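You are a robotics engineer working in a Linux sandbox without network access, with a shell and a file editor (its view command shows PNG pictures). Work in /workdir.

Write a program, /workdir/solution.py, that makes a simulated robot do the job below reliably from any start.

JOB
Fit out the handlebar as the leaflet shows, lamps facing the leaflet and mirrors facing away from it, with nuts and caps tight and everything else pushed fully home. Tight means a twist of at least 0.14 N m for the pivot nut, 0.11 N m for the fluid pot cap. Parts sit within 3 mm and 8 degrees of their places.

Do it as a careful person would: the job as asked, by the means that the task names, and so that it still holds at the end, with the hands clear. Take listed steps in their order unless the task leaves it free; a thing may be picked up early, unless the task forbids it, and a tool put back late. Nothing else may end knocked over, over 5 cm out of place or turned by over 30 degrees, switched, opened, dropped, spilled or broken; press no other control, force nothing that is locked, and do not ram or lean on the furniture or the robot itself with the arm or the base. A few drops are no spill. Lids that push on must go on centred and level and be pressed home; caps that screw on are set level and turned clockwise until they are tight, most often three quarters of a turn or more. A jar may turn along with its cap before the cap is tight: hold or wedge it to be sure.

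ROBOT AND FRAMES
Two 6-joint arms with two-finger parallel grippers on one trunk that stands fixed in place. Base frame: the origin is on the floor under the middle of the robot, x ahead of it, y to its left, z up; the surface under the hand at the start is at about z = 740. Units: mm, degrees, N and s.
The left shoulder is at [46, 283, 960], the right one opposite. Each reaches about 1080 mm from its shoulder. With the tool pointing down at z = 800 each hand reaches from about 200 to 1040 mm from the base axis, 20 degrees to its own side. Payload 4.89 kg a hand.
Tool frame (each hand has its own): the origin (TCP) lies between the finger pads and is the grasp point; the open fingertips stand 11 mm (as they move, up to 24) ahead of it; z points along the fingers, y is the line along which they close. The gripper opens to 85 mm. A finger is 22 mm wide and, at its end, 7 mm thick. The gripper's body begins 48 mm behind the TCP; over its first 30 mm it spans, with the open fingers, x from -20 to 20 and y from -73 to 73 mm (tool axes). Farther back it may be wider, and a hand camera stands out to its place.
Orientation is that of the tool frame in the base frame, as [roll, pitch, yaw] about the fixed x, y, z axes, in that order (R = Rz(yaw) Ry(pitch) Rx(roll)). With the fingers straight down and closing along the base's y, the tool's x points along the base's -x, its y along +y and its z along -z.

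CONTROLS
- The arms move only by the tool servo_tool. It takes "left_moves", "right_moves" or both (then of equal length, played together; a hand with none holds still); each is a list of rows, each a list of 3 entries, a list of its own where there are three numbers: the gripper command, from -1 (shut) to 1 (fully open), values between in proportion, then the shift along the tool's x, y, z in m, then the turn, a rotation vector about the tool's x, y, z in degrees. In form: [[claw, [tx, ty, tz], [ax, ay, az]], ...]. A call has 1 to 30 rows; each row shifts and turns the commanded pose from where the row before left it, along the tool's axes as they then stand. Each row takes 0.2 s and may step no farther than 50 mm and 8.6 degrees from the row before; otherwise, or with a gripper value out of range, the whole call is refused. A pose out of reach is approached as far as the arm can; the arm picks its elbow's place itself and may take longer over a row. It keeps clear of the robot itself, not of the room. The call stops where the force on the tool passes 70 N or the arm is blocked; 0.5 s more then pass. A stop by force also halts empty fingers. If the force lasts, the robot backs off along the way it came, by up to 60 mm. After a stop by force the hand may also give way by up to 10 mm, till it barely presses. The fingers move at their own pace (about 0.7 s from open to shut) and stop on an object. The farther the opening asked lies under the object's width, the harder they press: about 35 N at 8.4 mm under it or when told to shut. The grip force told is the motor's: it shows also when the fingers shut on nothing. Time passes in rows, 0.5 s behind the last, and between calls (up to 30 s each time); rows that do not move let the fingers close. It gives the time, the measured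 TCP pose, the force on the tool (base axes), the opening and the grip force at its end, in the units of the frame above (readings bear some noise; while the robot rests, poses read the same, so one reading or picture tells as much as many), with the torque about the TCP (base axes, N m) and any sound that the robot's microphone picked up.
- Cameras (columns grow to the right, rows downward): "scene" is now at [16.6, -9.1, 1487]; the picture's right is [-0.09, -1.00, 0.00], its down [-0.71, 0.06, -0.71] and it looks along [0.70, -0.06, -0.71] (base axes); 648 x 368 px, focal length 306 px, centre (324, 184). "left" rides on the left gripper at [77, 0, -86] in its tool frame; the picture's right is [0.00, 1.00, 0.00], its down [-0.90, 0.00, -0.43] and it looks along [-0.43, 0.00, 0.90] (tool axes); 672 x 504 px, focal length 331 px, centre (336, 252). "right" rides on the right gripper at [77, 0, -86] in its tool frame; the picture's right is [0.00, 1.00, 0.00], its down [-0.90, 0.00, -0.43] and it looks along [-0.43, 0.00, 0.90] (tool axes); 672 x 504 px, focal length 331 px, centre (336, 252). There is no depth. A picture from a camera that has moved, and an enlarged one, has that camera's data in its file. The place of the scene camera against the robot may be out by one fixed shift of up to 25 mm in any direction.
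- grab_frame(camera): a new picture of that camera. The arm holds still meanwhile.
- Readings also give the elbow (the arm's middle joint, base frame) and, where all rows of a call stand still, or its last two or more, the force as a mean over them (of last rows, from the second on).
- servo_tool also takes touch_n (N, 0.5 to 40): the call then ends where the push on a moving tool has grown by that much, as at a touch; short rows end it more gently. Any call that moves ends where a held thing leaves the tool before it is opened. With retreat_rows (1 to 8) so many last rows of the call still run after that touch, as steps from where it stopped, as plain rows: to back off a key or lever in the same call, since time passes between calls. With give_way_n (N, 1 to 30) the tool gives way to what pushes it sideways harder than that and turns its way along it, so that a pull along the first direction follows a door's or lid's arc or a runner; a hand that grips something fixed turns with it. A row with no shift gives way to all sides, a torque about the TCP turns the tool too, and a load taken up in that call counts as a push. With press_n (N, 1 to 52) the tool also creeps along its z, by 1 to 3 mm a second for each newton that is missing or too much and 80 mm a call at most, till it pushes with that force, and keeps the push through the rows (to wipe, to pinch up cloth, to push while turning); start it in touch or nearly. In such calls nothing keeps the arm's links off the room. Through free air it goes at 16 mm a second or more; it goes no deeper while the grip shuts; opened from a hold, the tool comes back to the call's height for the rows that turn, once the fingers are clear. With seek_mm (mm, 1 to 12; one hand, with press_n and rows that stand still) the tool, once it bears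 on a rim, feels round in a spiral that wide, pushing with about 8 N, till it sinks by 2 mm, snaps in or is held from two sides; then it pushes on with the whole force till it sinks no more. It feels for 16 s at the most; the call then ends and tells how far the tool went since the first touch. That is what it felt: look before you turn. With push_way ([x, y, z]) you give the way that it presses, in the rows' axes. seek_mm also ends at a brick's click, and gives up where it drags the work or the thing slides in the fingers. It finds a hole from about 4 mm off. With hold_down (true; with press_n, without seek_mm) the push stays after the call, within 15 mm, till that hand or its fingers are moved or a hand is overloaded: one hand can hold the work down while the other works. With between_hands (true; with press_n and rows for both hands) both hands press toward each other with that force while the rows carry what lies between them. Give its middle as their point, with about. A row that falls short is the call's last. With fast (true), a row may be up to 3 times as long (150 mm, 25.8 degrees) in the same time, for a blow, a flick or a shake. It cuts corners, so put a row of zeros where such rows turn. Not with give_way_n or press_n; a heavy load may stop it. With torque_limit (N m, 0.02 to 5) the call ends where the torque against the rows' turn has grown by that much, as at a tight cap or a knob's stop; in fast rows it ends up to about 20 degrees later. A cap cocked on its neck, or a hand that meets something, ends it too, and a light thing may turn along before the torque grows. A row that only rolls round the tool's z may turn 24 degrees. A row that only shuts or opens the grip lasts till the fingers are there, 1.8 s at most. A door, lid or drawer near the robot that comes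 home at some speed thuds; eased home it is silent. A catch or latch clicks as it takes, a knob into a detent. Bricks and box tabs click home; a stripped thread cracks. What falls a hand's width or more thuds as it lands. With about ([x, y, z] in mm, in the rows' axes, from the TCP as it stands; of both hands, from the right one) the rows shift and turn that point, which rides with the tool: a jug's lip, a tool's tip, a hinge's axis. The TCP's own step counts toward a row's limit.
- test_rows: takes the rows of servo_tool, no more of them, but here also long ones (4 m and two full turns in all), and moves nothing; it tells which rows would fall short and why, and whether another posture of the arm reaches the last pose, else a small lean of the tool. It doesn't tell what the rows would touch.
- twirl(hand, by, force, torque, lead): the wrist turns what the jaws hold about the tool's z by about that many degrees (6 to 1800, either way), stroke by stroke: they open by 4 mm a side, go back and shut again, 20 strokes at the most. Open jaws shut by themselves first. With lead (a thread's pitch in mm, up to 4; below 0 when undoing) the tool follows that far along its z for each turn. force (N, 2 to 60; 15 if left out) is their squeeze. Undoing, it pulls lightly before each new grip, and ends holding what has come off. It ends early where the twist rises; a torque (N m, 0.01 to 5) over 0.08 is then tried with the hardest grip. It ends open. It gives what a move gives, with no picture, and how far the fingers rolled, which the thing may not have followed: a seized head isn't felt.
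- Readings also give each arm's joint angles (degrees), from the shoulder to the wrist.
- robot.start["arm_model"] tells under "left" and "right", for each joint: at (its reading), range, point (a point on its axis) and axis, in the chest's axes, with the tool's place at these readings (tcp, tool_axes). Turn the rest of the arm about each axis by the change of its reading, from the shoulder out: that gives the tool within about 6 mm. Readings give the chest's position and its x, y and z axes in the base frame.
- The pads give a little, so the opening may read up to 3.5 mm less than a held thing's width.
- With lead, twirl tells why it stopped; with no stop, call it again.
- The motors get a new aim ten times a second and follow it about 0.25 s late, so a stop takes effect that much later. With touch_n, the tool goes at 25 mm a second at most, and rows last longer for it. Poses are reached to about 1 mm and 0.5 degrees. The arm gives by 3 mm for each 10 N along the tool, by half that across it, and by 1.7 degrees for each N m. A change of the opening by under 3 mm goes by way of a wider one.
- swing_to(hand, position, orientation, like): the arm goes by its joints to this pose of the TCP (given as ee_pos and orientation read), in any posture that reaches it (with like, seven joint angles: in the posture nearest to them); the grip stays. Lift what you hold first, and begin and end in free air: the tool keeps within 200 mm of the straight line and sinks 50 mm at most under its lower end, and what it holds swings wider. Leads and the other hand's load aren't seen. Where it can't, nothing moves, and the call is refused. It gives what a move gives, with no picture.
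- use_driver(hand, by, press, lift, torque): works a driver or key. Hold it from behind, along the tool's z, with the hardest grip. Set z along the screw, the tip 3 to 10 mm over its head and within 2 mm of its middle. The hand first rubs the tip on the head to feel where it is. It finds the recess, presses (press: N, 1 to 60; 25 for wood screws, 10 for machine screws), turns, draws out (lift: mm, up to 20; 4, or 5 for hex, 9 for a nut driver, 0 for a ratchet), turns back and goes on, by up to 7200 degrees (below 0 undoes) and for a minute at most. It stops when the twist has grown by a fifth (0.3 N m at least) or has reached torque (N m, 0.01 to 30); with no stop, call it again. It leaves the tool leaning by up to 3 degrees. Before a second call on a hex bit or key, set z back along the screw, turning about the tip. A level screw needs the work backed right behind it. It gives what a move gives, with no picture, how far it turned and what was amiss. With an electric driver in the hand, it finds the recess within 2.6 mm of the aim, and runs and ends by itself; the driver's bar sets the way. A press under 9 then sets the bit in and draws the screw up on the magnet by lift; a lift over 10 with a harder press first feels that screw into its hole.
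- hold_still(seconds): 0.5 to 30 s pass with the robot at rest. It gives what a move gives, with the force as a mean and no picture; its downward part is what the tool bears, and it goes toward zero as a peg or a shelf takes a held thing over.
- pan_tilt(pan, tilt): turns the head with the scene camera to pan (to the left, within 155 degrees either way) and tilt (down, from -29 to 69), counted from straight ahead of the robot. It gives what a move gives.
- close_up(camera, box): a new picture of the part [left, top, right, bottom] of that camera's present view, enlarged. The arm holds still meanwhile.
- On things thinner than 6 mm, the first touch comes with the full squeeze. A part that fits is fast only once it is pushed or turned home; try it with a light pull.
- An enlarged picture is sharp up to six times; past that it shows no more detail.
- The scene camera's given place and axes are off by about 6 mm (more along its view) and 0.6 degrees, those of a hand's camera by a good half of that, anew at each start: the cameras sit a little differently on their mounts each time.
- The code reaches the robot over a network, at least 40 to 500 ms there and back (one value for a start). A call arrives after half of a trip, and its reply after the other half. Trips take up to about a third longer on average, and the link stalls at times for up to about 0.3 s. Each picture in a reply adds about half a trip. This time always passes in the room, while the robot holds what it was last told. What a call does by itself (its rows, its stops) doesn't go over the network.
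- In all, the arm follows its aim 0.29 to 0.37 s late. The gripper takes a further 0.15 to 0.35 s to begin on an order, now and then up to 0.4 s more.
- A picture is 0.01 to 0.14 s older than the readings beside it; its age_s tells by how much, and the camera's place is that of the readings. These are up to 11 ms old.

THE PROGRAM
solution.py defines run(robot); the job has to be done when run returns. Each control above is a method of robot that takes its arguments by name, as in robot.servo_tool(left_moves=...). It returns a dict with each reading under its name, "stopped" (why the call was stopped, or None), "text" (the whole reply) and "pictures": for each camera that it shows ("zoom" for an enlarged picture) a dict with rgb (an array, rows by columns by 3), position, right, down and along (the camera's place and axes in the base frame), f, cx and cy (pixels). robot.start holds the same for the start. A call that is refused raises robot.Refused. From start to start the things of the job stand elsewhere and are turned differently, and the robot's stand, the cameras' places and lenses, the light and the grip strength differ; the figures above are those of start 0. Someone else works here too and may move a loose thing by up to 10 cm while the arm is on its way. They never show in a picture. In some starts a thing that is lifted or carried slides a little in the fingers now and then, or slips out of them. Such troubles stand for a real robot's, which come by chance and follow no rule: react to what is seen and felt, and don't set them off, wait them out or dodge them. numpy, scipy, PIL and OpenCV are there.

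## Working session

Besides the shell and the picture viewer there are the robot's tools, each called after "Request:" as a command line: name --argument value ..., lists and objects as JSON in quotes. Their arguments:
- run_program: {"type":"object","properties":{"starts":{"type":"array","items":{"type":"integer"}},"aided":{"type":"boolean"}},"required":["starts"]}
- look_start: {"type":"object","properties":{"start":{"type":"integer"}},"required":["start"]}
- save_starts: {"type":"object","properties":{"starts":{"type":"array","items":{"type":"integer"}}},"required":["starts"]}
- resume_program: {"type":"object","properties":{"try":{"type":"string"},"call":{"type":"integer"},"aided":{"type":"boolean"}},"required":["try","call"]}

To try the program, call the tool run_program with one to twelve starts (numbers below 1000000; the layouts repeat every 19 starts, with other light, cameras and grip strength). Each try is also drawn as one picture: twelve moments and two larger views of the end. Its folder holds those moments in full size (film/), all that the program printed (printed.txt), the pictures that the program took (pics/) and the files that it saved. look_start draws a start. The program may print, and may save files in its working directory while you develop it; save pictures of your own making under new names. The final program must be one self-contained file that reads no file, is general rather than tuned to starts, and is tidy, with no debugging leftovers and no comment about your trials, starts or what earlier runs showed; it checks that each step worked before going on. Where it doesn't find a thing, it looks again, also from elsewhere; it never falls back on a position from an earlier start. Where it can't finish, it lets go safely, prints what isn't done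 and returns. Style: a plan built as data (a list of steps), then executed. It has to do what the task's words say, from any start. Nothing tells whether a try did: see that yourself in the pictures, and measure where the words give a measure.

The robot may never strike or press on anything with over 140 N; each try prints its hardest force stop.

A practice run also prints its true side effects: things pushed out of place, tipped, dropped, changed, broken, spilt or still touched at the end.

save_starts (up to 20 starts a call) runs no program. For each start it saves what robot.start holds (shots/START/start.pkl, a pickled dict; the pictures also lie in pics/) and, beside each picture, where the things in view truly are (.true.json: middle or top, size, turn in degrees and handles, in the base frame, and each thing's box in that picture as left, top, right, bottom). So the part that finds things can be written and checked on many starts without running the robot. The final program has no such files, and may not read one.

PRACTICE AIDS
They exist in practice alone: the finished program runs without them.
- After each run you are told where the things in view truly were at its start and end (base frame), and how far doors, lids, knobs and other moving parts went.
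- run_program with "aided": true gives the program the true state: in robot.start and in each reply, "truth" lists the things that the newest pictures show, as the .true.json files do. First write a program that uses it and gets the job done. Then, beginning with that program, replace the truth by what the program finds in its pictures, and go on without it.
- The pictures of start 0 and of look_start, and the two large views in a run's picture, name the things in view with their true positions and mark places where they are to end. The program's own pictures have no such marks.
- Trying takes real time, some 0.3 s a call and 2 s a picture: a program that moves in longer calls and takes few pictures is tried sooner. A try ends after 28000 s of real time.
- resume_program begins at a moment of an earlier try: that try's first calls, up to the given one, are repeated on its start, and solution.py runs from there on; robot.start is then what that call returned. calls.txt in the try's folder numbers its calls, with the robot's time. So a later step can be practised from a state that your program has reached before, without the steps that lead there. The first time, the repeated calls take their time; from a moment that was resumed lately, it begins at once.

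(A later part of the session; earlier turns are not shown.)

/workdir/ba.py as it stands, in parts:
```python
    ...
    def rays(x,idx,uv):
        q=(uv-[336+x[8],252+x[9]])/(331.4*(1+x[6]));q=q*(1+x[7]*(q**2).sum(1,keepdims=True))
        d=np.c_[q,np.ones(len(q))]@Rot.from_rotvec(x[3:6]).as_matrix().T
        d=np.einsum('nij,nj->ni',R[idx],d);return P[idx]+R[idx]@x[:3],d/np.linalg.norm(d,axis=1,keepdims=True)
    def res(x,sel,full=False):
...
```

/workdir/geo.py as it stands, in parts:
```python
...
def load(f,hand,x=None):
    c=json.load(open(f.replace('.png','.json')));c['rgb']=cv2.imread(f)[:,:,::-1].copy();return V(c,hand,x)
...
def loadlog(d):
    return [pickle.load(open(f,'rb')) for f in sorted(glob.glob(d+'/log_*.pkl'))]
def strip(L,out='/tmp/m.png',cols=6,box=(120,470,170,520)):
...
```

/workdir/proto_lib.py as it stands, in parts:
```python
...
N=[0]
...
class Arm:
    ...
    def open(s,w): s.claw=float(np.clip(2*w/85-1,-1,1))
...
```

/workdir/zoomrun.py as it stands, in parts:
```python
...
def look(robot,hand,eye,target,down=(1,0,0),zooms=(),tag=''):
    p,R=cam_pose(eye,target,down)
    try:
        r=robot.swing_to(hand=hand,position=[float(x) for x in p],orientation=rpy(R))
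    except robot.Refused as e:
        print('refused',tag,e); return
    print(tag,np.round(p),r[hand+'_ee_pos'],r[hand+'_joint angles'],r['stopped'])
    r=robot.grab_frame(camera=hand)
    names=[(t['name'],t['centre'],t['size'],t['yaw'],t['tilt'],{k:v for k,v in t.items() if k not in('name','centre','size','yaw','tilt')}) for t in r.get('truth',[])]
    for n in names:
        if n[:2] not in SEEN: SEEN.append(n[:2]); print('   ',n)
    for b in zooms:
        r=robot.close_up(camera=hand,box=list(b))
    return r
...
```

```bash
cd /workdir; grep -v -e unload -e after -e lift -e press runs/015_start0/printed.txt | cut -c1-190 | head -40
```

```text
levL
 16 shut: [0.0, -0.2, -0.6] F[-1, -1, 0] Mz0.0 g20.7/35  
 25 pre: [-1.1, -1.5, 26.9] F[0, 0, 0] Mz0.01 g20.7/35  
 28 in: [-0.1, -0.8, -0.5] F[2, 0, 4] Mz0.03 g20.7/34  
 36 open: [0.2, -0.8, -1.4] F[0, 0, 0] Mz0.0 g28.8/0  
nutL
 53 shut: [-1.7, -0.3, 1.0] F[0, 0, 0] Mz0.01 g20.0/34  
 63 pre: [-1.0, 0.2, 14.6] F[0, 0, 0] Mz0.0 g20.0/35  
 64 in: [0.6, -0.2, 6.9] F[0, 0, 1] Mz-0.01 g20.0/34  the force on the tool changed 
 70 seek: [0.7, -0.2, 6.7] F[0, 1, 0] Mz-0.02 g20.0/35  it sank and bears again, or i {'the left tool went since the first touch': [0.2, 0.0, -0.2]}
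 120 twirl: [0.5, -0.2, 4.9] F[0, 0, 0] Mz0.05 g31.3/0  {'fingers rolled': 700.0, 'strokes': 5}
   T brake [802.0, 160.0, 836.0] 89.0 174   T pivot [796.0, 88.0, 860.0] -55.0 0   T brake [802.0, 160.0, 836.0] 89.0 174   T pivot [796.0, 88.0, 860.0] -55.0 0
 174 twirl: [0.8, -0.8, 3.5] F[-1, 0, 0] Mz-0.06 g31.3/0  {'fingers rolled': 700.0, 'strokes': 6}
   T brake [805.0, 160.0, 838.0] 87.0 177   T pivot [796.0, 88.0, 858.0] -35.0 0   T brake [805.0, 160.0, 838.0] 87.0 177   T pivot [796.0, 88.0, 858.0] -35.0 0
 218 twirl: [1.5, -0.6, 1.9] F[0, 0, 0] Mz-0.01 g31.3/0  {'fingers rolled': 660.0, 'strokes': 5}
   T brake [806.0, 160.0, 840.0] 86.0 180   T pivot [796.0, 88.0, 856.0] 24.0 0   T brake [806.0, 160.0, 840.0] 86.0 180   T pivot [796.0, 88.0, 856.0] 24.0 0
 227 nudge: [-0.3, 0.5, -0.4] F[0, 0, 0] Mz0.01 g25.3/0  
 229 nudge: [-0.3, 0.5, -0.4] F[1, 0, -1] Mz-0.02 g15.9/4  
   T brake [801.0, 161.0, 840.0] 91.0 180   T pivot [796.0, 88.0, 856.0] 24.0 0   T brake [801.0, 161.0, 840.0] 91.0 180   T pivot [796.0, 88.0, 856.0] 24.0 0
 264 twirl: [0.8, -0.4, 0.0] F[0, 1, 1] Mz0.01 g31.4/0 the twist at the wrist rose to {'fingers rolled': 110.0, 'strokes': 3}
   T brake [801.0, 161.0, 840.0] 91.0 180   T pivot [796.0, 88.0, 856.0] -91.0 0   T brake [801.0, 161.0, 840.0] 91.0 180   T pivot [796.0, 88.0, 856.0] -91.0 0
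levR
 290 shut: [0.5, -0.4, -0.1] F[-1, 0, 0] Mz0.01 g20.9/34  
 299 pre: [1.1, -1.4, 26.8] F[0, 1, -1] Mz0.0 g20.9/35  
 301 in: [0.6, 0.0, -0.2] F[0, 2, 2] Mz0.02 g20.9/35  
 310 open: [1.0, 0.4, -0.3] F[-1, 0, 0] Mz-0.03 g28.6/0  
nutR
 327 shut: [-0.2, -1.1, -1.3] F[0, 0, 0] Mz0.0 g20.2/34  
 335 pre: [-0.8, -0.6, 12.7] F[-1, 0, 0] Mz0.0 g20.2/35  
 337 in: [0.3, -0.7, 4.8] F[3, 0, 1] Mz0.01 g20.2/35  the force on the tool changed 
 379 twirl: [0.5, 0.2, 2.5] F[1, -1, -1] Mz0.01 g31.1/0  {'fingers rolled': 700.0, 'strokes': 5}
   T brake [801.0, 161.0, 840.0] 91.0 180   T brake [801.0, -240.0, 836.0] -90.0 6   T pivot [796.0, 88.0, 856.0] -91.0 0   T pivot [796.0, -168.0, 860.0] -63.0 0   T brake [801.0, 161.0, 84
 432 twirl: [1.0, -0.5, 0.1] F[-1, 0, 1] Mz0.0 g31.1/0  {'fingers rolled': 700.0, 'strokes': 5}
   T brake [801.0, 161.0, 840.0] 91.0 180   T brake [799.0, -241.0, 838.0] -92.0 3   T pivot [796.0, 88.0, 856.0] -91.0 0   T pivot [796.0, -168.0, 858.0] -39.0 0   T brake [801.0, 161.0, 84
 485 twirl: [0.4, -0.3, -0.6] F[0, 1, -1] Mz0.0 g31.1/0  {'fingers rolled': 660.0, 'strokes': 6}
   T brake [801.0, 161.0, 840.0] 91.0 180   T brake [798.0, -241.0, 840.0] -93.0 0   T pivot [796.0, 88.0, 856.0] -91.0 0   T pivot [796.0, -168.0, 856.0] 24.0 0   T brake [801.0, 161.0, 840
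 494 nudge: [-0.5, 1.1, 0.7] F[0, 0, 0] Mz-0.01 g25.5/0  
 496 nudge: [-0.5, 1.1, 0.8] F[1, 0, 0] Mz-0.03 g16.0/4  
   T brake [801.0, 161.0, 840.0] 91.0 180   T brake [800.0, -241.0, 840.0] -91.0 0   T pivot [796.0, 88.0, 856.0] -91.0 0   T pivot [796.0, -168.0, 856.0] 24.0 0   T brake [801.0, 161.0, 840
 520 twirl: [0.6, -0.3, -1.2] F[1, 0, 0] Mz-0.01 g31.1/0 the twist at the wrist rose to {'fingers rolled': 133.0, 'strokes': 3}
```

```bash
mkdir -p /workdir/src; cd /workdir; cat > src/a_head.py <<'E'
"""Fit out the handlebar as its leaflet shows.

The bar and the parts are found by laying the outlines of simple solid models over the pictures.
Lengths are in mm, angles in degrees, forces in N. The bar's frame has its origin in the middle of
the tube, x toward the leaflet, y to the left along the tube and z up. Each part's frame lies
parallel to it when the part is fitted.
"""
import itertools
from dataclasses import dataclass, field

import cv2
import numpy as np
from scipy.optimize import least_squares
from scipy.spatial import ConvexHull
from scipy.spatial.transform import Rotation

X, Y, Z = np.eye(3)


# ---------------------------------------------------------------- poses

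def turn(axis, degrees):
    return Rotation.from_rotvec(np.radians(degrees) * np.asarray(axis, float)).as_matrix()


def turn_between(start, end):
    """The rotation vector, in degrees and in the axes of start, that leads from start to end."""
    return np.degrees(Rotation.from_matrix(start.T @ end).as_rotvec())


def unit(vectors):
    vectors = np.asarray(vectors, float)
    return vectors / np.linalg.norm(vectors, axis=-1, keepdims=True)


class Pose:
    def __init__(self, p=(0, 0, 0), R=np.eye(3)):
        self.p, self.R = np.array(p, float), np.array(R, float)

    def __matmul__(self, other):
        return Pose(self.place(other.p), self.R @ other.R)

    def __add__(self, shift):
        return Pose(self.p + shift, self.R)

    def __sub__(self, shift):
        return Pose(self.p - shift, self.R)

    def place(self, points):
        return np.asarray(points) @ self.R.T + self.p

    def inverse(self):
        return Pose(-self.p @ self.R, self.R.T)

    def apart(self, other):
        """Distance and angle to another pose."""
        return np.linalg.norm(self.p - other.p), np.linalg.norm(turn_between(self.R, other.R))

E
cat > src/b_vision.py <<'E'

# ---------------------------------------------------------------- solid models

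# Each colour is a mix of red, green and blue in which it outshines what lies around it,
# and the level that the mix passes on a surface of that colour (white paper being 1, 1, 1).
COLOURS = {
    "black": ((-1 / 3, -1 / 3, -1 / 3), -0.55),
    "pale": ((1 / 3, 1 / 3, 1 / 3), 0.45),
    "steel": ((1 / 3, 1 / 3, 1 / 3), 0.25),
    "red": ((1, -1, 0), 0.15),
    "yellow": ((0, 1, -1), 0.12),
    "orange": ((1, 0, -1), 0.25),
    "blue": ((-1, 0, 1), 0.08),
}
BALL = unit([d for d in itertools.product((-1, 0, 1), repeat=3) if any(d)])


class Solid:
    """A convex body. One without a colour only hides what lies behind it."""

    def __init__(self, points, colour=None):
        hull = ConvexHull(points)
        self.points, self.colour = hull.points[hull.vertices], colour
        self.planes = np.unique(hull.equations.round(4), axis=0)

    def hides(self, eye, points):
        """Which of the points this body hides from the eye (all in the body's frame)."""
        height = self.planes[:, :3] @ eye + self.planes[:, 3] + 0.3
        rate = (points - eye) @ self.planes[:, :3].T
        crossing = -height / np.where(abs(rate) < 1e-9, 1e-9, rate)
        enter = np.where(rate < 0, crossing, 0).max(axis=1)
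        leave = np.where(rate >= 0, crossing, 1).min(axis=1)
        return enter < np.minimum(leave, 1)


def block(colour, xs, ys, zs, fillet=0.0):
    corners = np.array(list(itertools.product(*[(min(s) + fillet, max(s) - fillet) for s in (xs, ys, zs)])))
    return Solid((corners[:, None] + fillet * BALL).reshape(-1, 3), colour)


def lathed(colour, axis, centre, profile, flats=(0, 0)):
    """A body of revolution from (height, radius) pairs; flats stretch it to a rounded rectangle."""
    angles = np.radians(np.arange(7.5, 360, 15))
    ring = np.c_[np.cos(angles), np.sin(angles)]
    across = np.delete(np.eye(3), np.argmax(abs(axis)), axis=0)
    rings = [(radius * ring + np.sign(ring) * flats) @ across + height * axis for height, radius in profile]
    return Solid(np.vstack(rings) + centre, colour)


def finger_solids(gap):
    """What the gripper hides from its own camera, in the tool frame."""
    tip, inner = finger_reach(gap), gap / 2 - 0.7
    pad = [(12, inner, tip + 1), (12, inner + 10, tip + 1), (12, inner, tip - 40), (12, inner + 14, tip - 40)]
    link = [(15, inner, tip - 36), (15, inner + 22, tip - 32), (21, inner, tip - 60), (21, inner + 30, tip - 52),
            (21, 10, -62), (21, 76, -62)]
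    solids = [block(None, (-39, 39), (-45, 45), (-120, -62))]
    for side, shape in itertools.product((1, -1), (pad, link)):
        solids.append(Solid([(front * x, side * y, z) for x, y, z in shape for front in (1, -1)]))
    return solids


def finger_reach(gap):
    """How far the fingertips stand ahead of the TCP at this opening."""
    return np.sqrt(57.15 ** 2 - (gap / 2 - 5) ** 2) - 32.8


# ---------------------------------------------------------------- pictures

def camera_pose(picture, mount=np.zeros(6)):
    """The camera's place and axes, corrected by the shift and turn of its mount."""
    axes = Rotation.from_matrix(np.transpose([picture[k] for k in ("right", "down", "along")])).as_matrix()
    return Pose(picture["position"], axes) @ Pose(mount[:3], Rotation.from_rotvec(mount[3:]).as_matrix())


@dataclass
class Outline:
    """Points on the visible outline of a model."""
    points: np.ndarray
    normals: np.ndarray
    colours: np.ndarray


class View:
    """A picture with its camera. Screens are (pose, solids) pairs of things that may be in the way."""

    def __init__(self, picture, mount=np.zeros(6), screens=()):
        self.camera, self.screens = camera_pose(picture, mount), list(screens)
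        self.f, self.centre = picture["f"], np.array([picture["cx"], picture["cy"]])
        rgb = cv2.GaussianBlur(picture["rgb"].astype(np.float32), (0, 0), 0.8)
        self.height, self.width = rgb.shape[:2]
        light = rgb.mean(axis=2)
        white = np.median(rgb[light >= np.percentile(light, 75)], axis=0)
        self.mixes = np.array([(rgb / white) @ np.float32(mix) for mix, _ in COLOURS.values()])
        self._edge_maps = {}

    def project(self, points):
        local = (points - self.camera.p) @ self.camera.R
        return local[..., :2] / np.maximum(local[..., 2:], 1) * self.f + self.centre

    def covers(self, pixels, margin=4):
        return ((pixels > margin) & (pixels < (self.width - margin, self.height - margin))).all(axis=-1)

    def sample(self, colours, pixels):
        """The mix of each row's colour at that row's pixels."""
        values = np.zeros(pixels.shape[:2], np.float32)
        for colour in np.unique(colours):
            rows = colours == colour
            values[rows] = cv2.remap(self.mixes[colour], (pixels[rows] - 0.5).astype(np.float32), None,
                                     cv2.INTER_LINEAR, borderMode=cv2.BORDER_REPLICATE)
        return values

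    def hidden(self, points, screens):
        hidden = np.zeros(len(points), bool)
        for pose, solids in screens:
            back = pose.inverse()
            eye, local = back.place(self.camera.p), back.place(points)
            for solid in solids:
                hidden |= solid.hides(eye, local)
        return hidden

    def outline(self, solids, pose, spacing=3.0, screened=True):
        """The model's outline as this camera would see it, a point every few pixels."""
        pieces = []
        for solid in (s for s in solids if s.colour):
            corners = pose.place(solid.points)
            pixels = self.project(corners)
            ring = cv2.convexHull(pixels.astype(np.float32), returnPoints=False)[:, 0]
            ring = np.append(ring, ring[0])
            sides = np.diff(pixels[ring], axis=0)
            run = np.append(0, np.cumsum(np.linalg.norm(sides, axis=1)))
            marks = np.linspace(0, run[-1], int(np.clip(run[-1] / spacing, 4, 300)), endpoint=False)
            side = np.searchsorted(run, marks, side="right") - 1
            points = np.transpose([np.interp(marks, run, corners[ring, k]) for k in range(3)])
            pieces.append((points, unit(sides[side] @ [[0, -1], [1, 0]]),
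                           np.full(len(marks), list(COLOURS).index(solid.colour))))
        points, normals, colours = (np.concatenate(column) for column in zip(*pieces))
        beside = points + 0.5 * normals @ self.camera.R[:, :2].T
        keep = ~self.hidden(beside, [(pose, solids)])
        if screened:
            keep &= self.covers(self.project(points)) & ~self.hidden(beside, self.screens)
        return Outline(points[keep], normals[keep], colours[keep])

    def edges(self, outline, reach):
        """For each outline point: how far out along its normal the picture has an edge, and how clear it is."""
        steps = np.arange(-reach - 1.5, reach + 1.6, 0.5)
        pixels = self.project(outline.points)[:, None] + steps[:, None] * outline.normals[:, None]
        values = self.sample(outline.colours, pixels)
        drop, steps = values[:, :-4] - values[:, 4:], steps[2:-2]
        either_way = outline.colours == list(COLOURS).index("steel")
        drop[either_way] = abs(drop[either_way])
        before, middle, after = drop[:, :-2], drop[:, 1:-1], drop[:, 2:]
        peaks = np.where((middle >= before) & (middle > after), np.maximum(middle, 0), 0)
        best = np.argmax(np.minimum(peaks, 0.2) * np.exp(-(steps[1:-1] / reach) ** 2), axis=1)
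        pick = np.arange(len(best)), best
        bend = np.minimum(before[pick] - 2 * middle[pick] + after[pick], -1e-6)
        offset = steps[1:-1][best] + np.clip(0.25 * (before[pick] - after[pick]) / bend, -0.25, 0.25)
        return offset, np.clip((peaks[pick] - 0.02) / 0.06, 0, 1)

    def edge_map(self, colour):
        """Per direction of the outward normal, how well each pixel lies near an edge of this colour."""
        if colour not in self._edge_maps:
            mix, (name, (_, level)) = self.mixes[colour], list(COLOURS.items())[colour]
            slope = -np.dstack([cv2.Sobel(mix, -1, 1, 0), cv2.Sobel(mix, -1, 0, 1)]) / 4
            size = np.linalg.norm(slope, axis=2) + 1e-6
            clear = np.clip((size - 0.02) / 0.08, 0, 1) * (cv2.dilate(mix, np.ones((5, 5))) > level)
            maps = []
            for angle in np.arange(16) * np.pi / 8:
                along = slope @ np.float32([np.cos(angle), np.sin(angle)]) / size
                along = abs(along) if name == "steel" else np.maximum(along, 0)
                maps.append(cv2.blur(np.float32(clear * along ** 6), (3, 3)))
            self._edge_maps[colour] = np.array(maps)
        return self._edge_maps[colour]

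    def match(self, solids, pose):
        """The share of the model's outline that the picture bears out, in place and in colour."""
        outline = self.outline(solids, pose)
        if len(outline.points) < 15:
            return 0.0
        offset, clear = self.edges(outline, 3)
        inside = self.project(outline.points)[:, None] - np.array([[1.5], [3.0]]) * outline.normals[:, None]
        levels = np.array([level for _, level in COLOURS.values()])[outline.colours]
        tinted = self.sample(outline.colours, inside).max(axis=1) > levels
        return float(np.mean(clear * tinted * np.exp(-(offset / 2) ** 4)))


def refine(views, solids, pose, shifts, turns, reaches=(6, 4, 3, 2, 2), trust=(5.0, 5.0)):
    """Move a model along and about the given axes until its outline lies on the edges in the views.

    trust tells by how many mm and degrees the given pose may be off.
    """
    freedom = np.array([np.r_[axis, 0, 0, 0] for axis in shifts] + [np.r_[0, 0, 0, axis] for axis in turns])
    stiffness = np.diag([trust[0] ** -2] * len(shifts) + [trust[1] ** -2] * len(turns))
    moved = np.zeros(len(freedom))
    for reach in reaches:
        slopes, offsets, weights = [], [], []
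        for view in views:
            outline = view.outline(solids, pose)
            offset, clear = view.edges(outline, reach)
            pixels, arms = view.project(outline.points), outline.points - pose.p
            nudged = [view.project(outline.points + f[:3] + np.cross(np.radians(f[3:]), arms)) for f in freedom]
            slopes.append(np.transpose([((n - pixels) * outline.normals).sum(axis=1) for n in nudged]))
            offsets.append(offset)
            weights.append(clear)
        slopes, offsets, weights = np.concatenate(slopes), np.concatenate(offsets), np.concatenate(weights)
        step = np.zeros(len(freedom))
        for scale in (1, 0.5, 0.25, 0.25):
            robust = 0.3 * weights / (1 + ((offsets - slopes @ step) / (scale * reach)) ** 2)
            step = np.linalg.solve(slopes.T * robust @ slopes + stiffness,
                                   slopes.T @ (robust * offsets) - stiffness @ moved)
        moved += step
        change = step @ freedom
        pose = Pose(pose.p + change[:3], turn(change[3:], 1) @ pose.R)
    return pose


def sweep(view, solids, poses, allowed, pitch=2.5, tile=60.0, keep=6):
    """Slide a model over the table, starting from each of the poses, and return the likeliest places."""
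    steps = np.arange(-tile / 2, tile / 2, pitch)
    shifts = np.array([(x, y, 0) for x in steps for y in steps])
    middles = [np.array([x, y, 0]) + np.round(view.camera.p * (1, 1, 0))
               for x in np.arange(-6, 17) * tile for y in np.arange(-10, 11) * tile]
    hits = []
    for middle in middles:
        spots = shifts + middle + poses[0].p * Z
        usable = allowed(spots) & view.covers(view.project(spots), 8)
        if not usable.any():
            continue
        for pose in poses:
            pose = Pose(middle + pose.p * Z, pose.R)
            outline = view.outline(solids, pose, spacing=5, screened=False)
            pixels = view.project(outline.points[:, None] + shifts[usable]).astype(int)
            columns, rows = pixels[..., 0].clip(0, view.width - 1), pixels[..., 1].clip(0, view.height - 1)
            ways = np.round(np.arctan2(outline.normals[:, 1], outline.normals[:, 0]) * 8 / np.pi).astype(int) % 16
            score = np.zeros(usable.sum())
            for colour in np.unique(outline.colours):
                own = outline.colours == colour
                score += view.edge_map(colour)[ways[own, None], rows[own], columns[own]].sum(axis=0)
            hits.append((score.max() / len(ways), pose + shifts[usable][score.argmax()]))
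    best = []
    for _, pose in sorted(hits, key=lambda hit: -hit[0]):
        if len(best) < keep and all(pose.apart(other)[0] > 8 or pose.apart(other)[1] > 25 for other in best):
            best.append(pose)
    return best


def camera_mount(pictures):
    """How a hand's camera really sits, from the features that pictures of a still scene share."""
    sift, features = cv2.SIFT_create(3000, contrastThreshold=0.015), []
    for picture in pictures:
        grey = cv2.cvtColor(picture["rgb"], cv2.COLOR_RGB2GRAY)
        keys, descriptions = sift.detectAndCompute(grey, None)
        pixels = np.array([key.pt for key in keys]) + 0.25 - (picture["cx"], picture["cy"])
        features.append((np.c_[pixels / picture["f"], np.ones(len(keys))], descriptions))
    pairs = [(i, j, features[i][0][a.queryIdx], features[j][0][a.trainIdx])
             for i, j in itertools.combinations(range(len(pictures)), 2)
             for a, b in cv2.BFMatcher().knnMatch(features[i][1], features[j][1], k=2)
             if a.distance < 0.65 * b.distance]
    first, second, first_rays, second_rays = (np.array(column) for column in zip(*pairs))

    def misses(mount):
        """By how many pixels each pair of rays passes each other, and how far off they meet."""
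        cameras = [camera_pose(picture, mount) for picture in pictures]
        places, axes = np.array([c.p for c in cameras]), np.array([c.R for c in cameras])
        one = unit(np.einsum("nij,nj->ni", axes[first], first_rays))
        two = unit(np.einsum("nij,nj->ni", axes[second], second_rays))
        base, normal = places[second] - places[first], np.cross(one, two)
        sine = np.linalg.norm(normal, axis=1) + 1e-9
        depths = np.array([(np.cross(base, ray) * normal).sum(axis=1) for ray in (two, one)]) / sine ** 2
        return (base * normal).sum(axis=1) / sine / np.linalg.norm(depths, axis=0) * pictures[0]["f"], depths

    mount, spread = np.zeros(6), np.array([4, 4, 4, 0.007, 0.007, 0.007])
    depths = misses(mount)[1]
    sound = (depths.min(axis=0) > 140) & (depths.max(axis=0) < 600)
    for limit in (10, 3, 1.5):
        used = sound & (abs(misses(mount)[0]) < limit)
        mount = least_squares(lambda m: np.r_[misses(m)[0][used], 0.2 * m / spread], mount,
                              loss="cauchy", f_scale=limit / 4, x_scale=spread).x
    return mount, int(used.sum())

E
cat > lib.py <<'E'
import glob,pickle
exec(''.join(open(f).read() for f in sorted(glob.glob('/workdir/src/*.py'))))
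def loadlog(d): return [pickle.load(open(f,'rb')) for f in sorted(glob.glob(d+'/log_*.pkl'))]
def gam(im,g): return (255*(im/255.)**g).astype(np.uint8)
def tile(ims,out,cols):
    h=max(i.shape[0] for i in ims);w=max(i.shape[1] for i in ims)
    ims=[cv2.copyMakeBorder(i,0,h-i.shape[0]+2,0,w-i.shape[1]+2,0) for i in ims]
    while len(ims)%cols: ims.append(ims[0]*0)
    cv2.imwrite(out,np.vstack([np.hstack(ims[i:i+cols]) for i in range(0,len(ims),cols)]))
def mkview(e,mount):
    v=View(e['pic'],mount,[(Pose(e['p'],e['R']),finger_solids(e['gap']))] if 'gap' in e else []);v.rgb=e['pic']['rgb'];return v
def overlay(v,solids,pose,size=330,label='',g=0.7,pad=10):
    o=v.outline(solids,pose,spacing=2.5);uv=v.project(o.points)
    if len(uv)==0: return np.zeros((size,size,3),np.uint8)
    c=(uv.max(0)+uv.min(0))/2;h=(uv.max(0)-uv.min(0)).max()/2+pad;s=size/2/h
    M=np.array([[s,0,size/2-.5-s*(c[0]-.5)],[0,s,size/2-.5-s*(c[1]-.5)]])
    im=cv2.warpAffine(gam(v.rgb[:,:,::-1],g),M,(size,size),flags=cv2.INTER_CUBIC)
    for q in uv[::max(1,int(1.6/s))]:
        q=(q-c)*s+size/2;x,y=int(q[0]),int(q[1])
        if 0<=x<size and 0<=y<size: im[y:y+1+(size>400),x:x+1+(size>400)]=(0,255,0)
    cv2.putText(im,label,(3,12),0,.42,(255,0,255));return im
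def fmt(P): return '%s %s'%(P.p.round(1).tolist(),np.degrees(Rotation.from_matrix(P.R).as_rotvec()).round(1).tolist())
E
cat > /tmp/v.py <<'E'
from lib import *
import time
M={}
for s in (0,5,8,10,12,17):
    L=loadlog(f'runs/011_start{s}')
    for h in ('right','left'):
        E={e['name']:e['pic'] for e in L if e['hand']==h}
        for names in (('v2','v3','v4','v5'),tuple(E)):
            t=time.time();m,n=camera_mount([E[k] for k in names]);print(s,h,n,m[:3].round(2),np.degrees(m[3:]).round(2),round(time.time()-t,1),end=' | ')
        print();M[s,h]=m
pickle.dump(M,open('data/mounts.pkl','wb'))
E
python3 /tmp/v.py
```

```text
0 right 399 [-4.26  1.15 -3.06] [ 0.19 -0.13 -0.24] 0.5 | 0 right 533 [-3.94  1.13 -3.61] [ 0.16 -0.2  -0.02] 0.8 | 
0 left 146 [ 0.32 -0.19 -4.26] [-0.21 -0.2  -0.36] 0.3 | 0 left 168 [ 0.44 -0.34 -3.48] [-0.18 -0.22 -0.27] 0.6 | 
5 right 199 [0.67 1.5  4.54] [-0.32 -0.46  0.04] 0.3 | 5 right 302 [0.64 1.55 4.67] [-0.32 -0.46  0.03] 0.5 | 
5 left 244 [ 2.29  1.02 -5.58] [-0.26  0.19  0.25] 0.3 | 5 left 359 [ 1.77  0.78 -6.25] [-0.25  0.28  0.16] 0.6 | 
8 right 311 [-0.28 -2.2  -9.92] [ 0.05 -0.03  0.04] 0.5 | 8 right 460 [-0.46 -2.14 -8.04] [ 0.04  0.01 -0.04] 0.8 | 
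8 left 349 [ 3.19 -1.28  4.97] [ 0.09  0.46 -0.71] 0.4 | 8 left 414 [ 3.66 -1.14  6.42] [ 0.11  0.35 -0.53] 0.7 | 
10 right 381 [-0.9  -0.56  1.28] [ 0.12 -0.02  0.09] 0.4 | 10 right 494 [-1.14 -0.3   0.27] [ 0.15  0.05 -0.11] 0.7 | 
10 left 140 [-0.05 -0.3  -2.09] [-0.41  0.36  0.23] 0.3 | 10 left 198 [ 0.28 -0.59 -0.36] [-0.43  0.32  0.15] 0.5 | 
12 right 308 [ 2.65  2.2  -2.85] [0.16 0.01 0.32] 0.4 | 12 right 399 [ 2.54  2.06 -0.85] [0.17 0.04 0.25] 0.6 | 
12 left 255 [-1.26 -3.73  1.42] [-0.21 -0.54  0.23] 0.4 | 12 left 346 [-1.63 -4.06 -0.72] [-0.25 -0.44 -0.05] 0.7 | 
17 right 268 [ 2.9  -0.67  3.32] [0.2  0.07 0.45] 0.3 | 17 right 326 [ 2.6  -0.44  4.44] [0.25 0.16 0.06] 0.6 | 
17 left 354 [ 2.69 -1.01 -6.15] [-0.03  0.29  0.16] 0.4 | 17 left 441 [ 2.87 -1.01 -4.14] [0.01 0.25 0.29] 0.7 | 
```

```bash
cd /workdir; cat > src/c_models.py <<'E'

# ---------------------------------------------------------------- the things of the job

def bar_solids():
    solids = [lathed(None, Y, (0, 0, 0), [(-300, 11), (300, 11)]),
              lathed(None, Z, (0, 0, 0), [(-94, 20), (-15, 20)]),
              block("blue", (-55, 55), (-60, 60), (-100, -94), 1),
              block("black", (-20, 20), (-25, 25), (-18, 14), 2),
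              block("black", (-12, 12), (-19, 19), (10, 27)),
              block("black", (49, 67), (-80, 80), (-26, -14), 1),
              block("black", (15, 52), (-10, 10), (-20, -10), 1),
              block("black", (47, 69), (-15, 15), (-16, -3)),
              block("steel", (-62, -42), (-11, 11), (-30, -8))]
    for side in (1, -1):
        solids += [block("black", (-17, 17), (side * 62, side * 150), (-17, 14), 2),
                   block("black", (-11, 11), (side * 119, side * 137), (10, 27)),
                   block("black", (15, 67), (side * 120, side * 150), (-14, -6), 1),
                   block("black", (47, 69), (side * 63, side * 81), (-16, -3)),
                   lathed("pale", Z, (0, side * 80, 0), [(14, 15), (25, 15), (26, 14)]),
                   lathed(None, Z, (0, side * 80, 0), [(26, 10), (34, 10)])]
    return solids


def pod_solids(colour, xs, ys, top, side_button):
    return [lathed("black", Y, (0, 0, 0), [(-16, 7), (-15, 8), (15, 8), (16, 7)], flats=(14, 14)),
            block(colour, xs, ys, (21, top), 1.2),
            block(None, (-22 - side_button, -20), (-10, 10), (-10, 10))]


def grip_solids(side):
    return [lathed("black", Y, (0, 0, 0), [(side * -54, 16.3), (side * 57, 16.3), (side * 58, 15.5)]),
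            lathed("black", Y, (0, 0, 0), [(side * -58, 19), (side * -57, 20), (side * -54, 20), (side * -53, 19)])]


def weight_solids(side):
    return [lathed("red", Y, (0, 0, 0), [(0, 15.5), (side * 1, 16), (side * 17, 16), (side * 20, 13), (side * 21, 9)]),
            lathed("black", Y, (0, 0, 0), [(0, 8), (side * -11, 8), (side * -12, 7)])]


LEVER_LINE = [(0, 0), (-1.3, 20), (-0.6, 30), (4.5, 52), (5.8, 62), (5, 100), (7, 122), (12.2, 147.5)]


def lever_solids(side):
    line = [np.array([x, side * y, 0]) for x, y in LEVER_LINE]
    rod = [(0.3, 3.5), (2.5, 5.5), (9.5, 5.5), (11.7, 3.5)]
    solids = [lathed("steel", Z, line[0], [(0, 9.3), (0.7, 10), (11.3, 10), (12, 9.3)]),
              lathed("steel", Z, line[-1], [(0, 6.8), (0.7, 7.5), (11.3, 7.5), (12, 6.8)])]
    for ends in zip(line, line[1:]):
        solids.append(Solid(np.vstack([lathed(None, Z, end, rod).points[::2] for end in ends]), "steel"))
    return solids


def nut_solids():
    return [lathed("yellow", Z, (0, 0, 0), [(6, 9.5), (7, 10.3), (19, 10.3), (20, 9.3)]),
            lathed("yellow", Z, (0, 0, 0), [(0, 7.5), (7, 7.5)])]


def cap_solids():
    return [lathed("black", Z, (0, 0, 0), [(0, 15), (1, 15.5), (13, 15.5), (14, 14.5)])]


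def key_solids():
    return [block("blue", (-4, 4), (-12, 12), (22, 46), 3)]


def display_solids():
    return [block("black", (-27, 23), (-38, 38), (18, 34), 3),
            block("pale", (-13, 20), (-33, 33), (33, 34.3))]


def indicator_solids():
    return [block("black", (-13, 2), (-16, 16), (24, 46), 3),
            block("orange", (2, 11), (-15, 15), (25, 45), 3),
            block("orange", (-8, 9), (-12, 12), (44, 48), 1)]


def headlamp_solids():
    return [lathed("black", X, (0, 0, 40), [(-19, 19), (-17.5, 21), (15, 25)]),
            lathed(None, X, (0, 0, 40), [(15, 26), (20, 26)])]


def mirror_solids():
    return [block("black", (-9, 9), (-9, 9), (14, 42), 2),
            lathed("black", Z, (0, 0, 0), [(40, 3.5), (122, 3.5)]),
            lathed("black", X, (0, 0, 150), [(-3, 18), (-2, 20), (8, 20), (11, 16)], flats=(28, 10))]

E
cat > /tmp/v.py <<'E'
from lib import *
M=pickle.load(open('data/mounts.pkl','rb'))
L={(e['hand'],e['name']):e for e in loadlog('runs/011_start0')}
B=bar_solids();P=Pose((740,-40,840))
vs=[mkview(L['right',n],M[0,'right']) for n in ('v2','v3','v4','v5')]
tile([overlay(v,B,P,size=800,g=.55) for v in vs[1:]+vs[:1]],'/tmp/a.png',2)
E
python3 /tmp/v.py
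```

```text
(no output)
```

View /tmp/a.png

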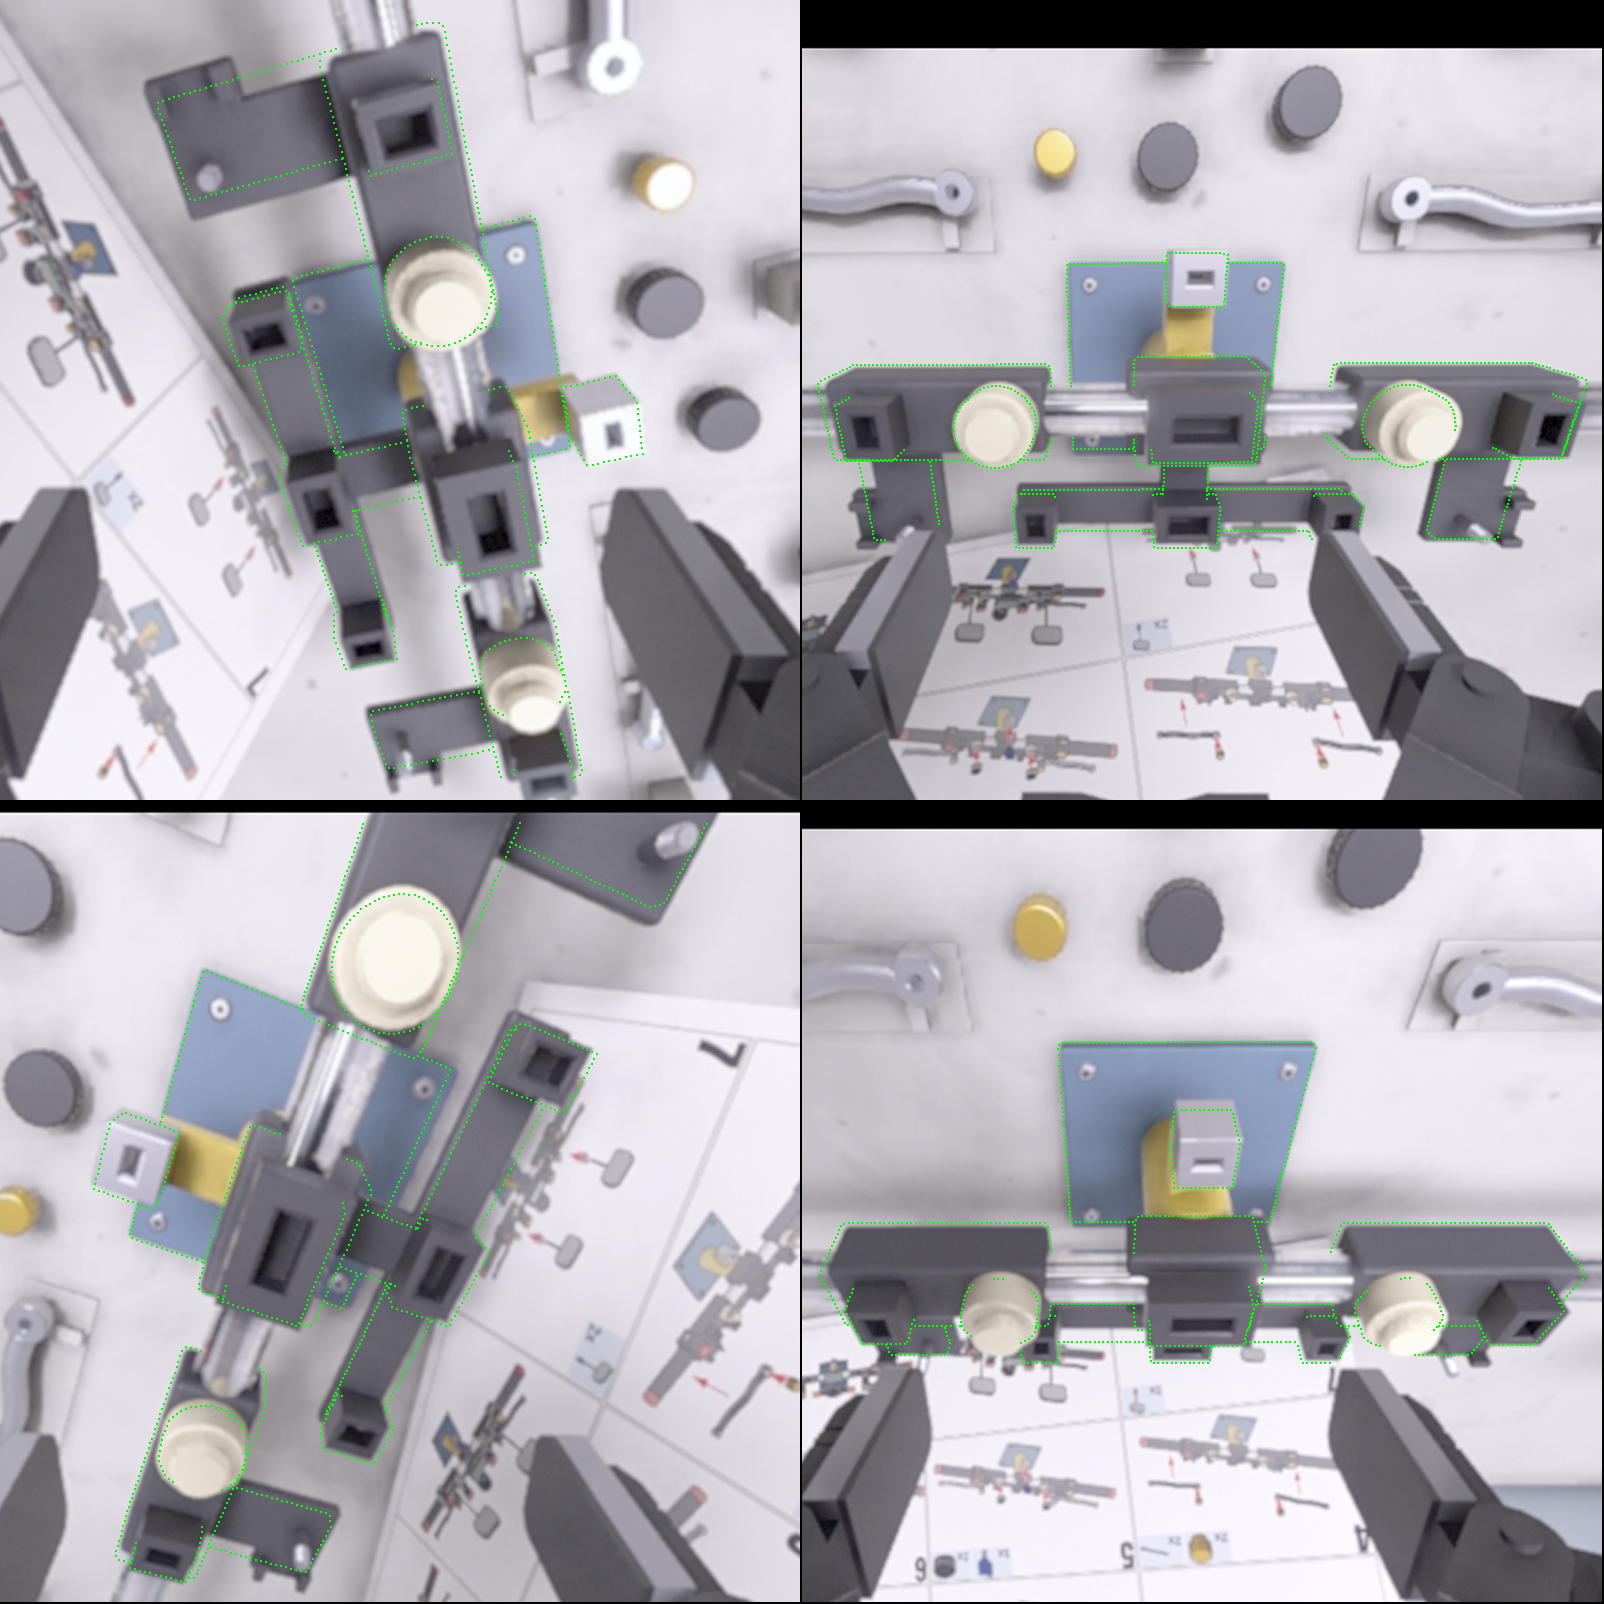

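```bash
cd /workdir; python3 - <<'E'
s=open('src/b_vision.py').read()
old=s[s.index("        beside = points + 0.5"):s.index("    def edges(self")]
new='''        beside = points + 0.5 * normals @ self.camera.R[:, :2].T
        back = pose.inverse()
        eye, near, keep = back.place(self.camera.p), back.place(beside), np.ones(len(points), bool)
        for solid in solids:
            alike = np.array(list(COLOURS))[colours[keep]] == solid.colour
            keep[keep] = ~solid.hides(eye, np.where(alike[:, None], 2 * near[keep] - eye, near[keep]))
        if screened:
            keep &= self.covers(self.project(points)) & ~self.hidden(beside, self.screens)
        return Outline(points[keep], normals[keep], colours[keep])

'''
s=s.replace(old,new)
open('src/b_vision.py','w').write(s)
E
cat >> lib.py <<'E'
def tune(fn,par,obs,reaches=(6,4,3,2,2),free=None,prior=3.0,verbose=True):
    """obs: list of (view,pose). fn(**par)->solids. returns tuned par"""
    par=dict(par);keys=list(free or par);x0=np.array([par[k] for k in keys],float)
    for reach in reaches:
        S=fn(**par);SS=[fn(**{**par,k:par[k]+0.2}) for k in keys];J=[];r=[];w=[]
        for v,P in obs:
            o=v.outline(S,P)
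            if len(o.points)==0: continue
            off,cl=v.edges(o,reach*max(1,v.f/600));uv=v.project(o.points);sc=v.f/np.linalg.norm(P.p-v.camera.p)
            sup=lambda s:(v.project(P.place(s.points))@o.normals.T).max(0)
            H=np.array([sup(s) for s in S]);col=np.array([list(COLOURS).index(s.colour) if s.colour else -1 for s in S])
            own=np.argmin(abs(H-(uv*o.normals).sum(1))+1e3*(col[:,None]!=o.colours),0);i=np.arange(len(own))
            Jv=[]
            for S2 in SS:
                H2=np.array([H[j] if s.points.shape==S[j].points.shape and np.allclose(s.points,S[j].points) else sup(s) for j,s in enumerate(S2)])
                Jv.append((H2-H)[own,i]/0.2)
            k=max(1,v.f/600);J.append(np.array(Jv).T/k);r.append(off/k);w.append(cl)
        J=np.vstack(J);r=np.concatenate(r);w=np.concatenate(w);x=np.array([par[k] for k in keys],float);d=np.zeros(len(keys))
        for s in (1,.5,.25,.25):
            W=w/(1+((r-J@d)/(s*reach))**2);A=J.T*W@J+np.eye(len(keys))/prior**2*3
            d=np.linalg.solve(A,J.T@(W*r)-(x-x0)/prior**2*3)
        for k,v_ in zip(keys,x+d): par[k]=float(v_)
    if verbose: print({k:round(par[k],1) for k in keys},'med',np.median(abs(r[w>.5])).round(2),'weak',[k for k,s in zip(keys,np.sqrt(np.diag(np.linalg.inv(A)))) if s>0.4])
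    return par
E
cat > /tmp/v.py <<'E'
from lib import *
M=pickle.load(open('data/mounts.pkl','rb'))
def bar(px=55,py=60,pz=-94,cx=20,cy=25,cz0=-18,cz1=14,dx=12,dy=19,dz=27,rx0=49,rx1=67,ry=80,rz0=-26,rz1=-14,ay=10,az0=-20,az1=-10,hx0=47,hx1=69,hy=15,hz=-3,kx0=-62,kx1=-42,ky=11,kz0=-32,kz1=-8,
  bx=16,by0=62,by1=150,bz0=-17,bz1=14,mx=11,my0=119,my1=137,mz=27,lx=69,ly0=118,ly1=146,lz0=-14,lz1=-6,fx0=42,fx1=69,fy0=143,fy1=157,iy0=63,iy1=81,pr=15,pv=80,ph=26,nr=10,nh=34):
    solids = [lathed(None, Y, (0, 0, 0), [(-300, 11), (300, 11)]),
              lathed(None, Z, (0, 0, 0), [(-94, 20), (-15, 20)]),
              block(None, (-45, 0), (-9, 9), (-45, -28)),
              block("blue", (-px, px), (-py, py), (-100, pz), 1),
              block("black", (-cx, cx), (-cy, cy), (cz0, cz1), 2),
              block("black", (-dx, dx), (-dy, dy), (10, dz)),
              block("black", (rx0, rx1), (-ry, ry), (rz0, rz1), 1),
              block("black", (15, 52), (-ay, ay), (az0, az1), 1),
              block("black", (hx0, hx1), (-hy, hy), (-16, hz)),
              block("steel", (kx0, kx1), (-ky, ky), (kz0, kz1))]
    for side in (1, -1):
        solids += [block("black", (-bx, bx), (side * by0, side * by1), (bz0, bz1), 2),
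                   block("black", (-mx, mx), (side * my0, side * my1), (10, mz)),
                   block("black", (15, lx), (side * ly0, side * ly1), (lz0, lz1), 1),
                   block("black", (fx0, fx1), (side * fy0, side * fy1), (lz0, lz1), 1),
                   block("black", (hx0, hx1), (side * iy0, side * iy1), (-16, hz)),
                   lathed("pale", Z, (0, side * pv, 0), [(bz1, pr), (ph-1, pr), (ph, pr-1)]),
                   lathed("pale", Z, (0, side * pv, 0), [(26, nr), (nh, nr)])]
    return solids
import inspect
par={k:v.default for k,v in inspect.signature(bar).parameters.items()}
G=[]
for s in (0,5,8,10,12,17):
    L={(e['hand'],e['name']):e for e in loadlog(f'runs/011_start{s}')}
    for h in ('right','left'): G.append([s,h,[mkview(L[h,n],M[s,h]) for n in ('v2','v3','v4','v5')],Pose((740,-40,840))])
par=tune(bar,par,[(v,g[3]) for g in G[::3] for v in g[2]],reaches=(8,5,3))
B=bar(**par)
for g in G: g[3]=refine(g[2],B,g[3],[X,Y,Z],[Z]);print(g[0],g[1],fmt(g[3]),[round(v.match(B,g[3]),2) for v in g[2]])
par=tune(bar,par,[(v,g[3]) for g in G for v in g[2]],reaches=(2,2))
E
time python3 /tmp/v.py
```

```text
{'px': 54.2, 'py': 59.1, 'pz': -90.7, 'cx': 18.5, 'cy': 29.4, 'cz0': -18.6, 'cz1': 8.4, 'dx': 13.8, 'dy': 22.1, 'dz': 27.0, 'rx0': 47.2, 'rx1': 68.6, 'ry': 83.6, 'rz0': -29.1, 'rz1': -22.6, 'ay': 11.4, 'az0': -27.6, 'az1': -20.9, 'hx0': 48.8, 'hx1': 67.7, 'hy': 14.9, 'hz': -2.7, 'kx0': -62.7, 'kx1': -41.4, 'ky': 10.6, 'kz0': -34.2, 'kz1': -7.5, 'bx': 15.6, 'by0': 62.3, 'by1': 149.3, 'bz0': -15.5, 'bz1': 11.8, 'mx': 10.8, 'my0': 118.4, 'my1': 138.3, 'mz': 28.2, 'lx': 69.6, 'ly0': 114.3, 'ly1': 146.0, 'lz0': -13.1, 'lz1': -6.7, 'fx0': 42.4, 'fx1': 70.1, 'fy0': 141.5, 'fy1': 158.0, 'iy0': 63.2, 'iy1': 80.9, 'pr': 15.0, 'pv': 80.1, 'ph': 28.4,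 'nr': 10.0, 'nh': 34.1} med 0.56 weak ['az0', 'az1', 'my0', 'fy0']
0 right [739.4, -39.0, 839.9] [0.0, 0.0, 0.0] [0.85, 0.79, 0.89, 0.87]
0 left [739.7, -40.3, 840.2] [0.0, 0.0, -0.1] [0.88, 0.84, 0.93, 0.87]
5 right [740.3, -41.2, 839.9] [0.0, 0.0, 0.0] [0.85, 0.83, 0.91, 0.89]
5 left [740.0, -39.7, 840.4] [0.0, 0.0, -0.0] [0.88, 0.88, 0.93, 0.9]
8 right [740.8, -38.5, 840.0] [0.0, 0.0, 0.0] [0.82, 0.81, 0.91, 0.9]
8 left [739.7, -40.0, 840.8] [0.0, 0.0, 0.1] [0.84, 0.83, 0.93, 0.87]
10 right [740.1, -41.2, 839.0] [0.0, 0.0, 0.1] [0.81, 0.82, 0.89, 0.89]
10 left [740.6, -39.4, 839.5] [0.0, 0.0, 0.1] [0.88, 0.87, 0.93, 0.88]
12 right [739.8, -41.3, 840.6] [0.0, 0.0, -0.0] [0.88, 0.82, 0.9, 0.88]
12 left [740.4, -39.8, 840.1] [0.0, 0.0, 0.0] [0.86, 0.83, 0.92, 0.87]
17 right [739.6, -39.0, 838.8] [0.0, 0.0, 0.0] [0.85, 0.79, 0.9, 0.88]
17 left [740.2, -40.4, 841.6] [0.0, 0.0, 0.1] [0.86, 0.84, 0.93, 0.88]
{'px': 54.4, 'py': 59.4, 'pz': -91.8, 'cx': 18.6, 'cy': 29.6, 'cz0': -18.4, 'cz1': 7.8, 'dx': 13.9, 'dy': 21.8, 'dz': 27.2, 'rx0': 47.2, 'rx1': 68.7, 'ry': 83.7, 'rz0': -29.1, 'rz1': -22.7, 'ay': 11.6, 'az0': -29.0, 'az1': -22.1, 'hx0': 48.4, 'hx1': 67.7, 'hy': 14.7, 'hz': -2.4, 'kx0': -62.9, 'kx1': -41.2, 'ky': 10.8, 'kz0': -34.0, 'kz1': -7.9, 'bx': 15.7, 'by0': 62.3, 'by1': 149.0, 'bz0': -15.3, 'bz1': 11.9, 'mx': 10.8, 'my0': 118.5, 'my1': 137.9, 'mz': 28.6, 'lx': 69.7, 'ly0': 114.2, 'ly1': 145.7, 'lz0': -13.2, 'lz1': -6.6, 'fx0': 42.4, 'fx1': 69.9, 'fy0': 140.2, 'fy1': 157.7, 'iy0': 63.2, 'iy1': 80.7, 'pr': 15.0, 'pv': 80.0, 'ph': 28.3, 'nr': 9.6, 'nh': 34.6} med 0.23 weak []
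real	0m13.379s
user	0m13.448s
sys	0m0.647s
```

```bash
cd /workdir; python3 - <<'E'
s=open('src/c_models.py').read()
a=s.index('def bar_solids');b=s.index('def pod_solids')
s=s[:a]+'''def bar_solids():
    solids = [lathed(None, Y, (0, 0, 0), [(-300, 11), (300, 11)]),
              lathed(None, Z, (0, 0, 0), [(-94, 20), (-15, 20)]),
              block(None, (-45, 0), (-9, 9), (-45, -28)),
              block("blue", (-54.4, 54.4), (-59.4, 59.4), (-100, -92), 1),
              block("black", (-18.6, 18.6), (-29.6, 29.6), (-18.4, 8), 2),
              block("black", (-14, 14), (-22, 22), (8, 27.5)),
              block("black", (47.2, 68.8), (-83.7, 83.7), (-29, -22.7), 1),
              block("black", (15, 52), (-11.6, 11.6), (-29, -22), 1),
              block("black", (48.3, 67.7), (-14.7, 14.7), (-23, -2.4)),
              block("steel", (-62.8, -41.2), (-10.8, 10.8), (-34, -8))]
    for side in (1, -1):
        solids += [block("black", (-15.7, 15.7), (side * 62.3, side * 149.2), (-15.3, 12), 2),
                   block("black", (-10.8, 10.8), (side * 118.3, side * 137.8), (10, 28.5)),
                   block("black", (15, 69.7), (side * 114.2, side * 145.7), (-13.2, -6.5), 1),
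                   block("black", (42.4, 69.8), (side * 140, side * 157.7), (-13.2, -6.5), 1),
                   block("black", (48.3, 67.7), (side * 63.2, side * 80.8), (-23, -2.4)),
                   lathed("pale", Z, (0, side * 80, 0), [(12, 15), (27.3, 15), (28.3, 14)]),
                   lathed("pale", Z, (0, side * 80, 0), [(26, 9.6), (34.6, 9.6)])]
    return solids


'''+s[b:]
open('src/c_models.py','w').write(s)
E
cat > /tmp/v.py <<'E'
from lib import *
M=pickle.load(open('data/mounts.pkl','rb'));B=bar_solids()
for s in (0,5,8):
    LL=loadlog(f'runs/011_start{s}');L={(e['hand'],e['name']):e for e in LL}
    for h in ('right','left'):
        d=np.array([(np.array(e['pic']['position'])-e['p'])@e['R'] for e in LL if e['hand']==h]);print(s,h,d.mean(0).round(2),d.std(0).round(2),L[h,'v0']['pic']['f'])
        print('   ',[refine([mkview(L[h,n],M[s,h])],B,Pose((740,-40,840)),[X,Y,Z],[Z]).p.round(1).tolist() for n in ('v1','v2','v3','v4','v5')])
E
time python3 /tmp/v.py
```

```text
0 right [ 77.14   0.69 -85.84] [0.58 0.49 0.18] 331.4
    [[740.9, -38.4, 838.4], [739.8, -38.9, 839.4], [739.3, -39.0, 840.0], [739.4, -39.1, 839.8], [739.5, -39.0, 840.0]]
0 left [ 77.07  -0.37 -86.05] [0.33 0.18 0.14] 331.4
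    [[741.1, -40.2, 839.5], [739.8, -40.1, 840.1], [740.0, -40.6, 840.2], [739.7, -40.4, 840.2], [739.4, -40.0, 840.2]]
5 right [ 76.44  -0.92 -85.86] [0.6  0.45 0.14] 331.4
    [[741.9, -41.0, 838.5], [740.6, -41.3, 839.8], [740.4, -41.2, 840.0], [740.3, -41.2, 839.7], [740.2, -41.4, 839.8]]
5 left [ 76.77   0.61 -86.07] [0.25 0.31 0.19] 331.4
    [[741.5, -39.6, 839.3], [740.0, -39.7, 840.4], [740.0, -39.5, 840.9], [739.9, -39.6, 840.3], [740.0, -39.7, 840.5]]
8 right [ 76.41   0.83 -85.75] [0.74 0.52 0.29] 331.4
    [[743.0, -37.7, 837.9], [741.0, -38.4, 839.8], [740.6, -38.4, 839.9], [740.9, -38.5, 839.8], [740.9, -38.8, 839.7]]
8 left [ 77.35  -0.2  -86.01] [0.21 0.34 0.34] 331.4
    [[741.9, -39.9, 839.8], [739.6, -40.0, 840.9], [739.8, -39.9, 840.2], [739.9, -40.0, 840.9], [739.4, -40.1, 841.2]]
real	0m3.023s
user	0m3.034s
sys	0m0.144s
```

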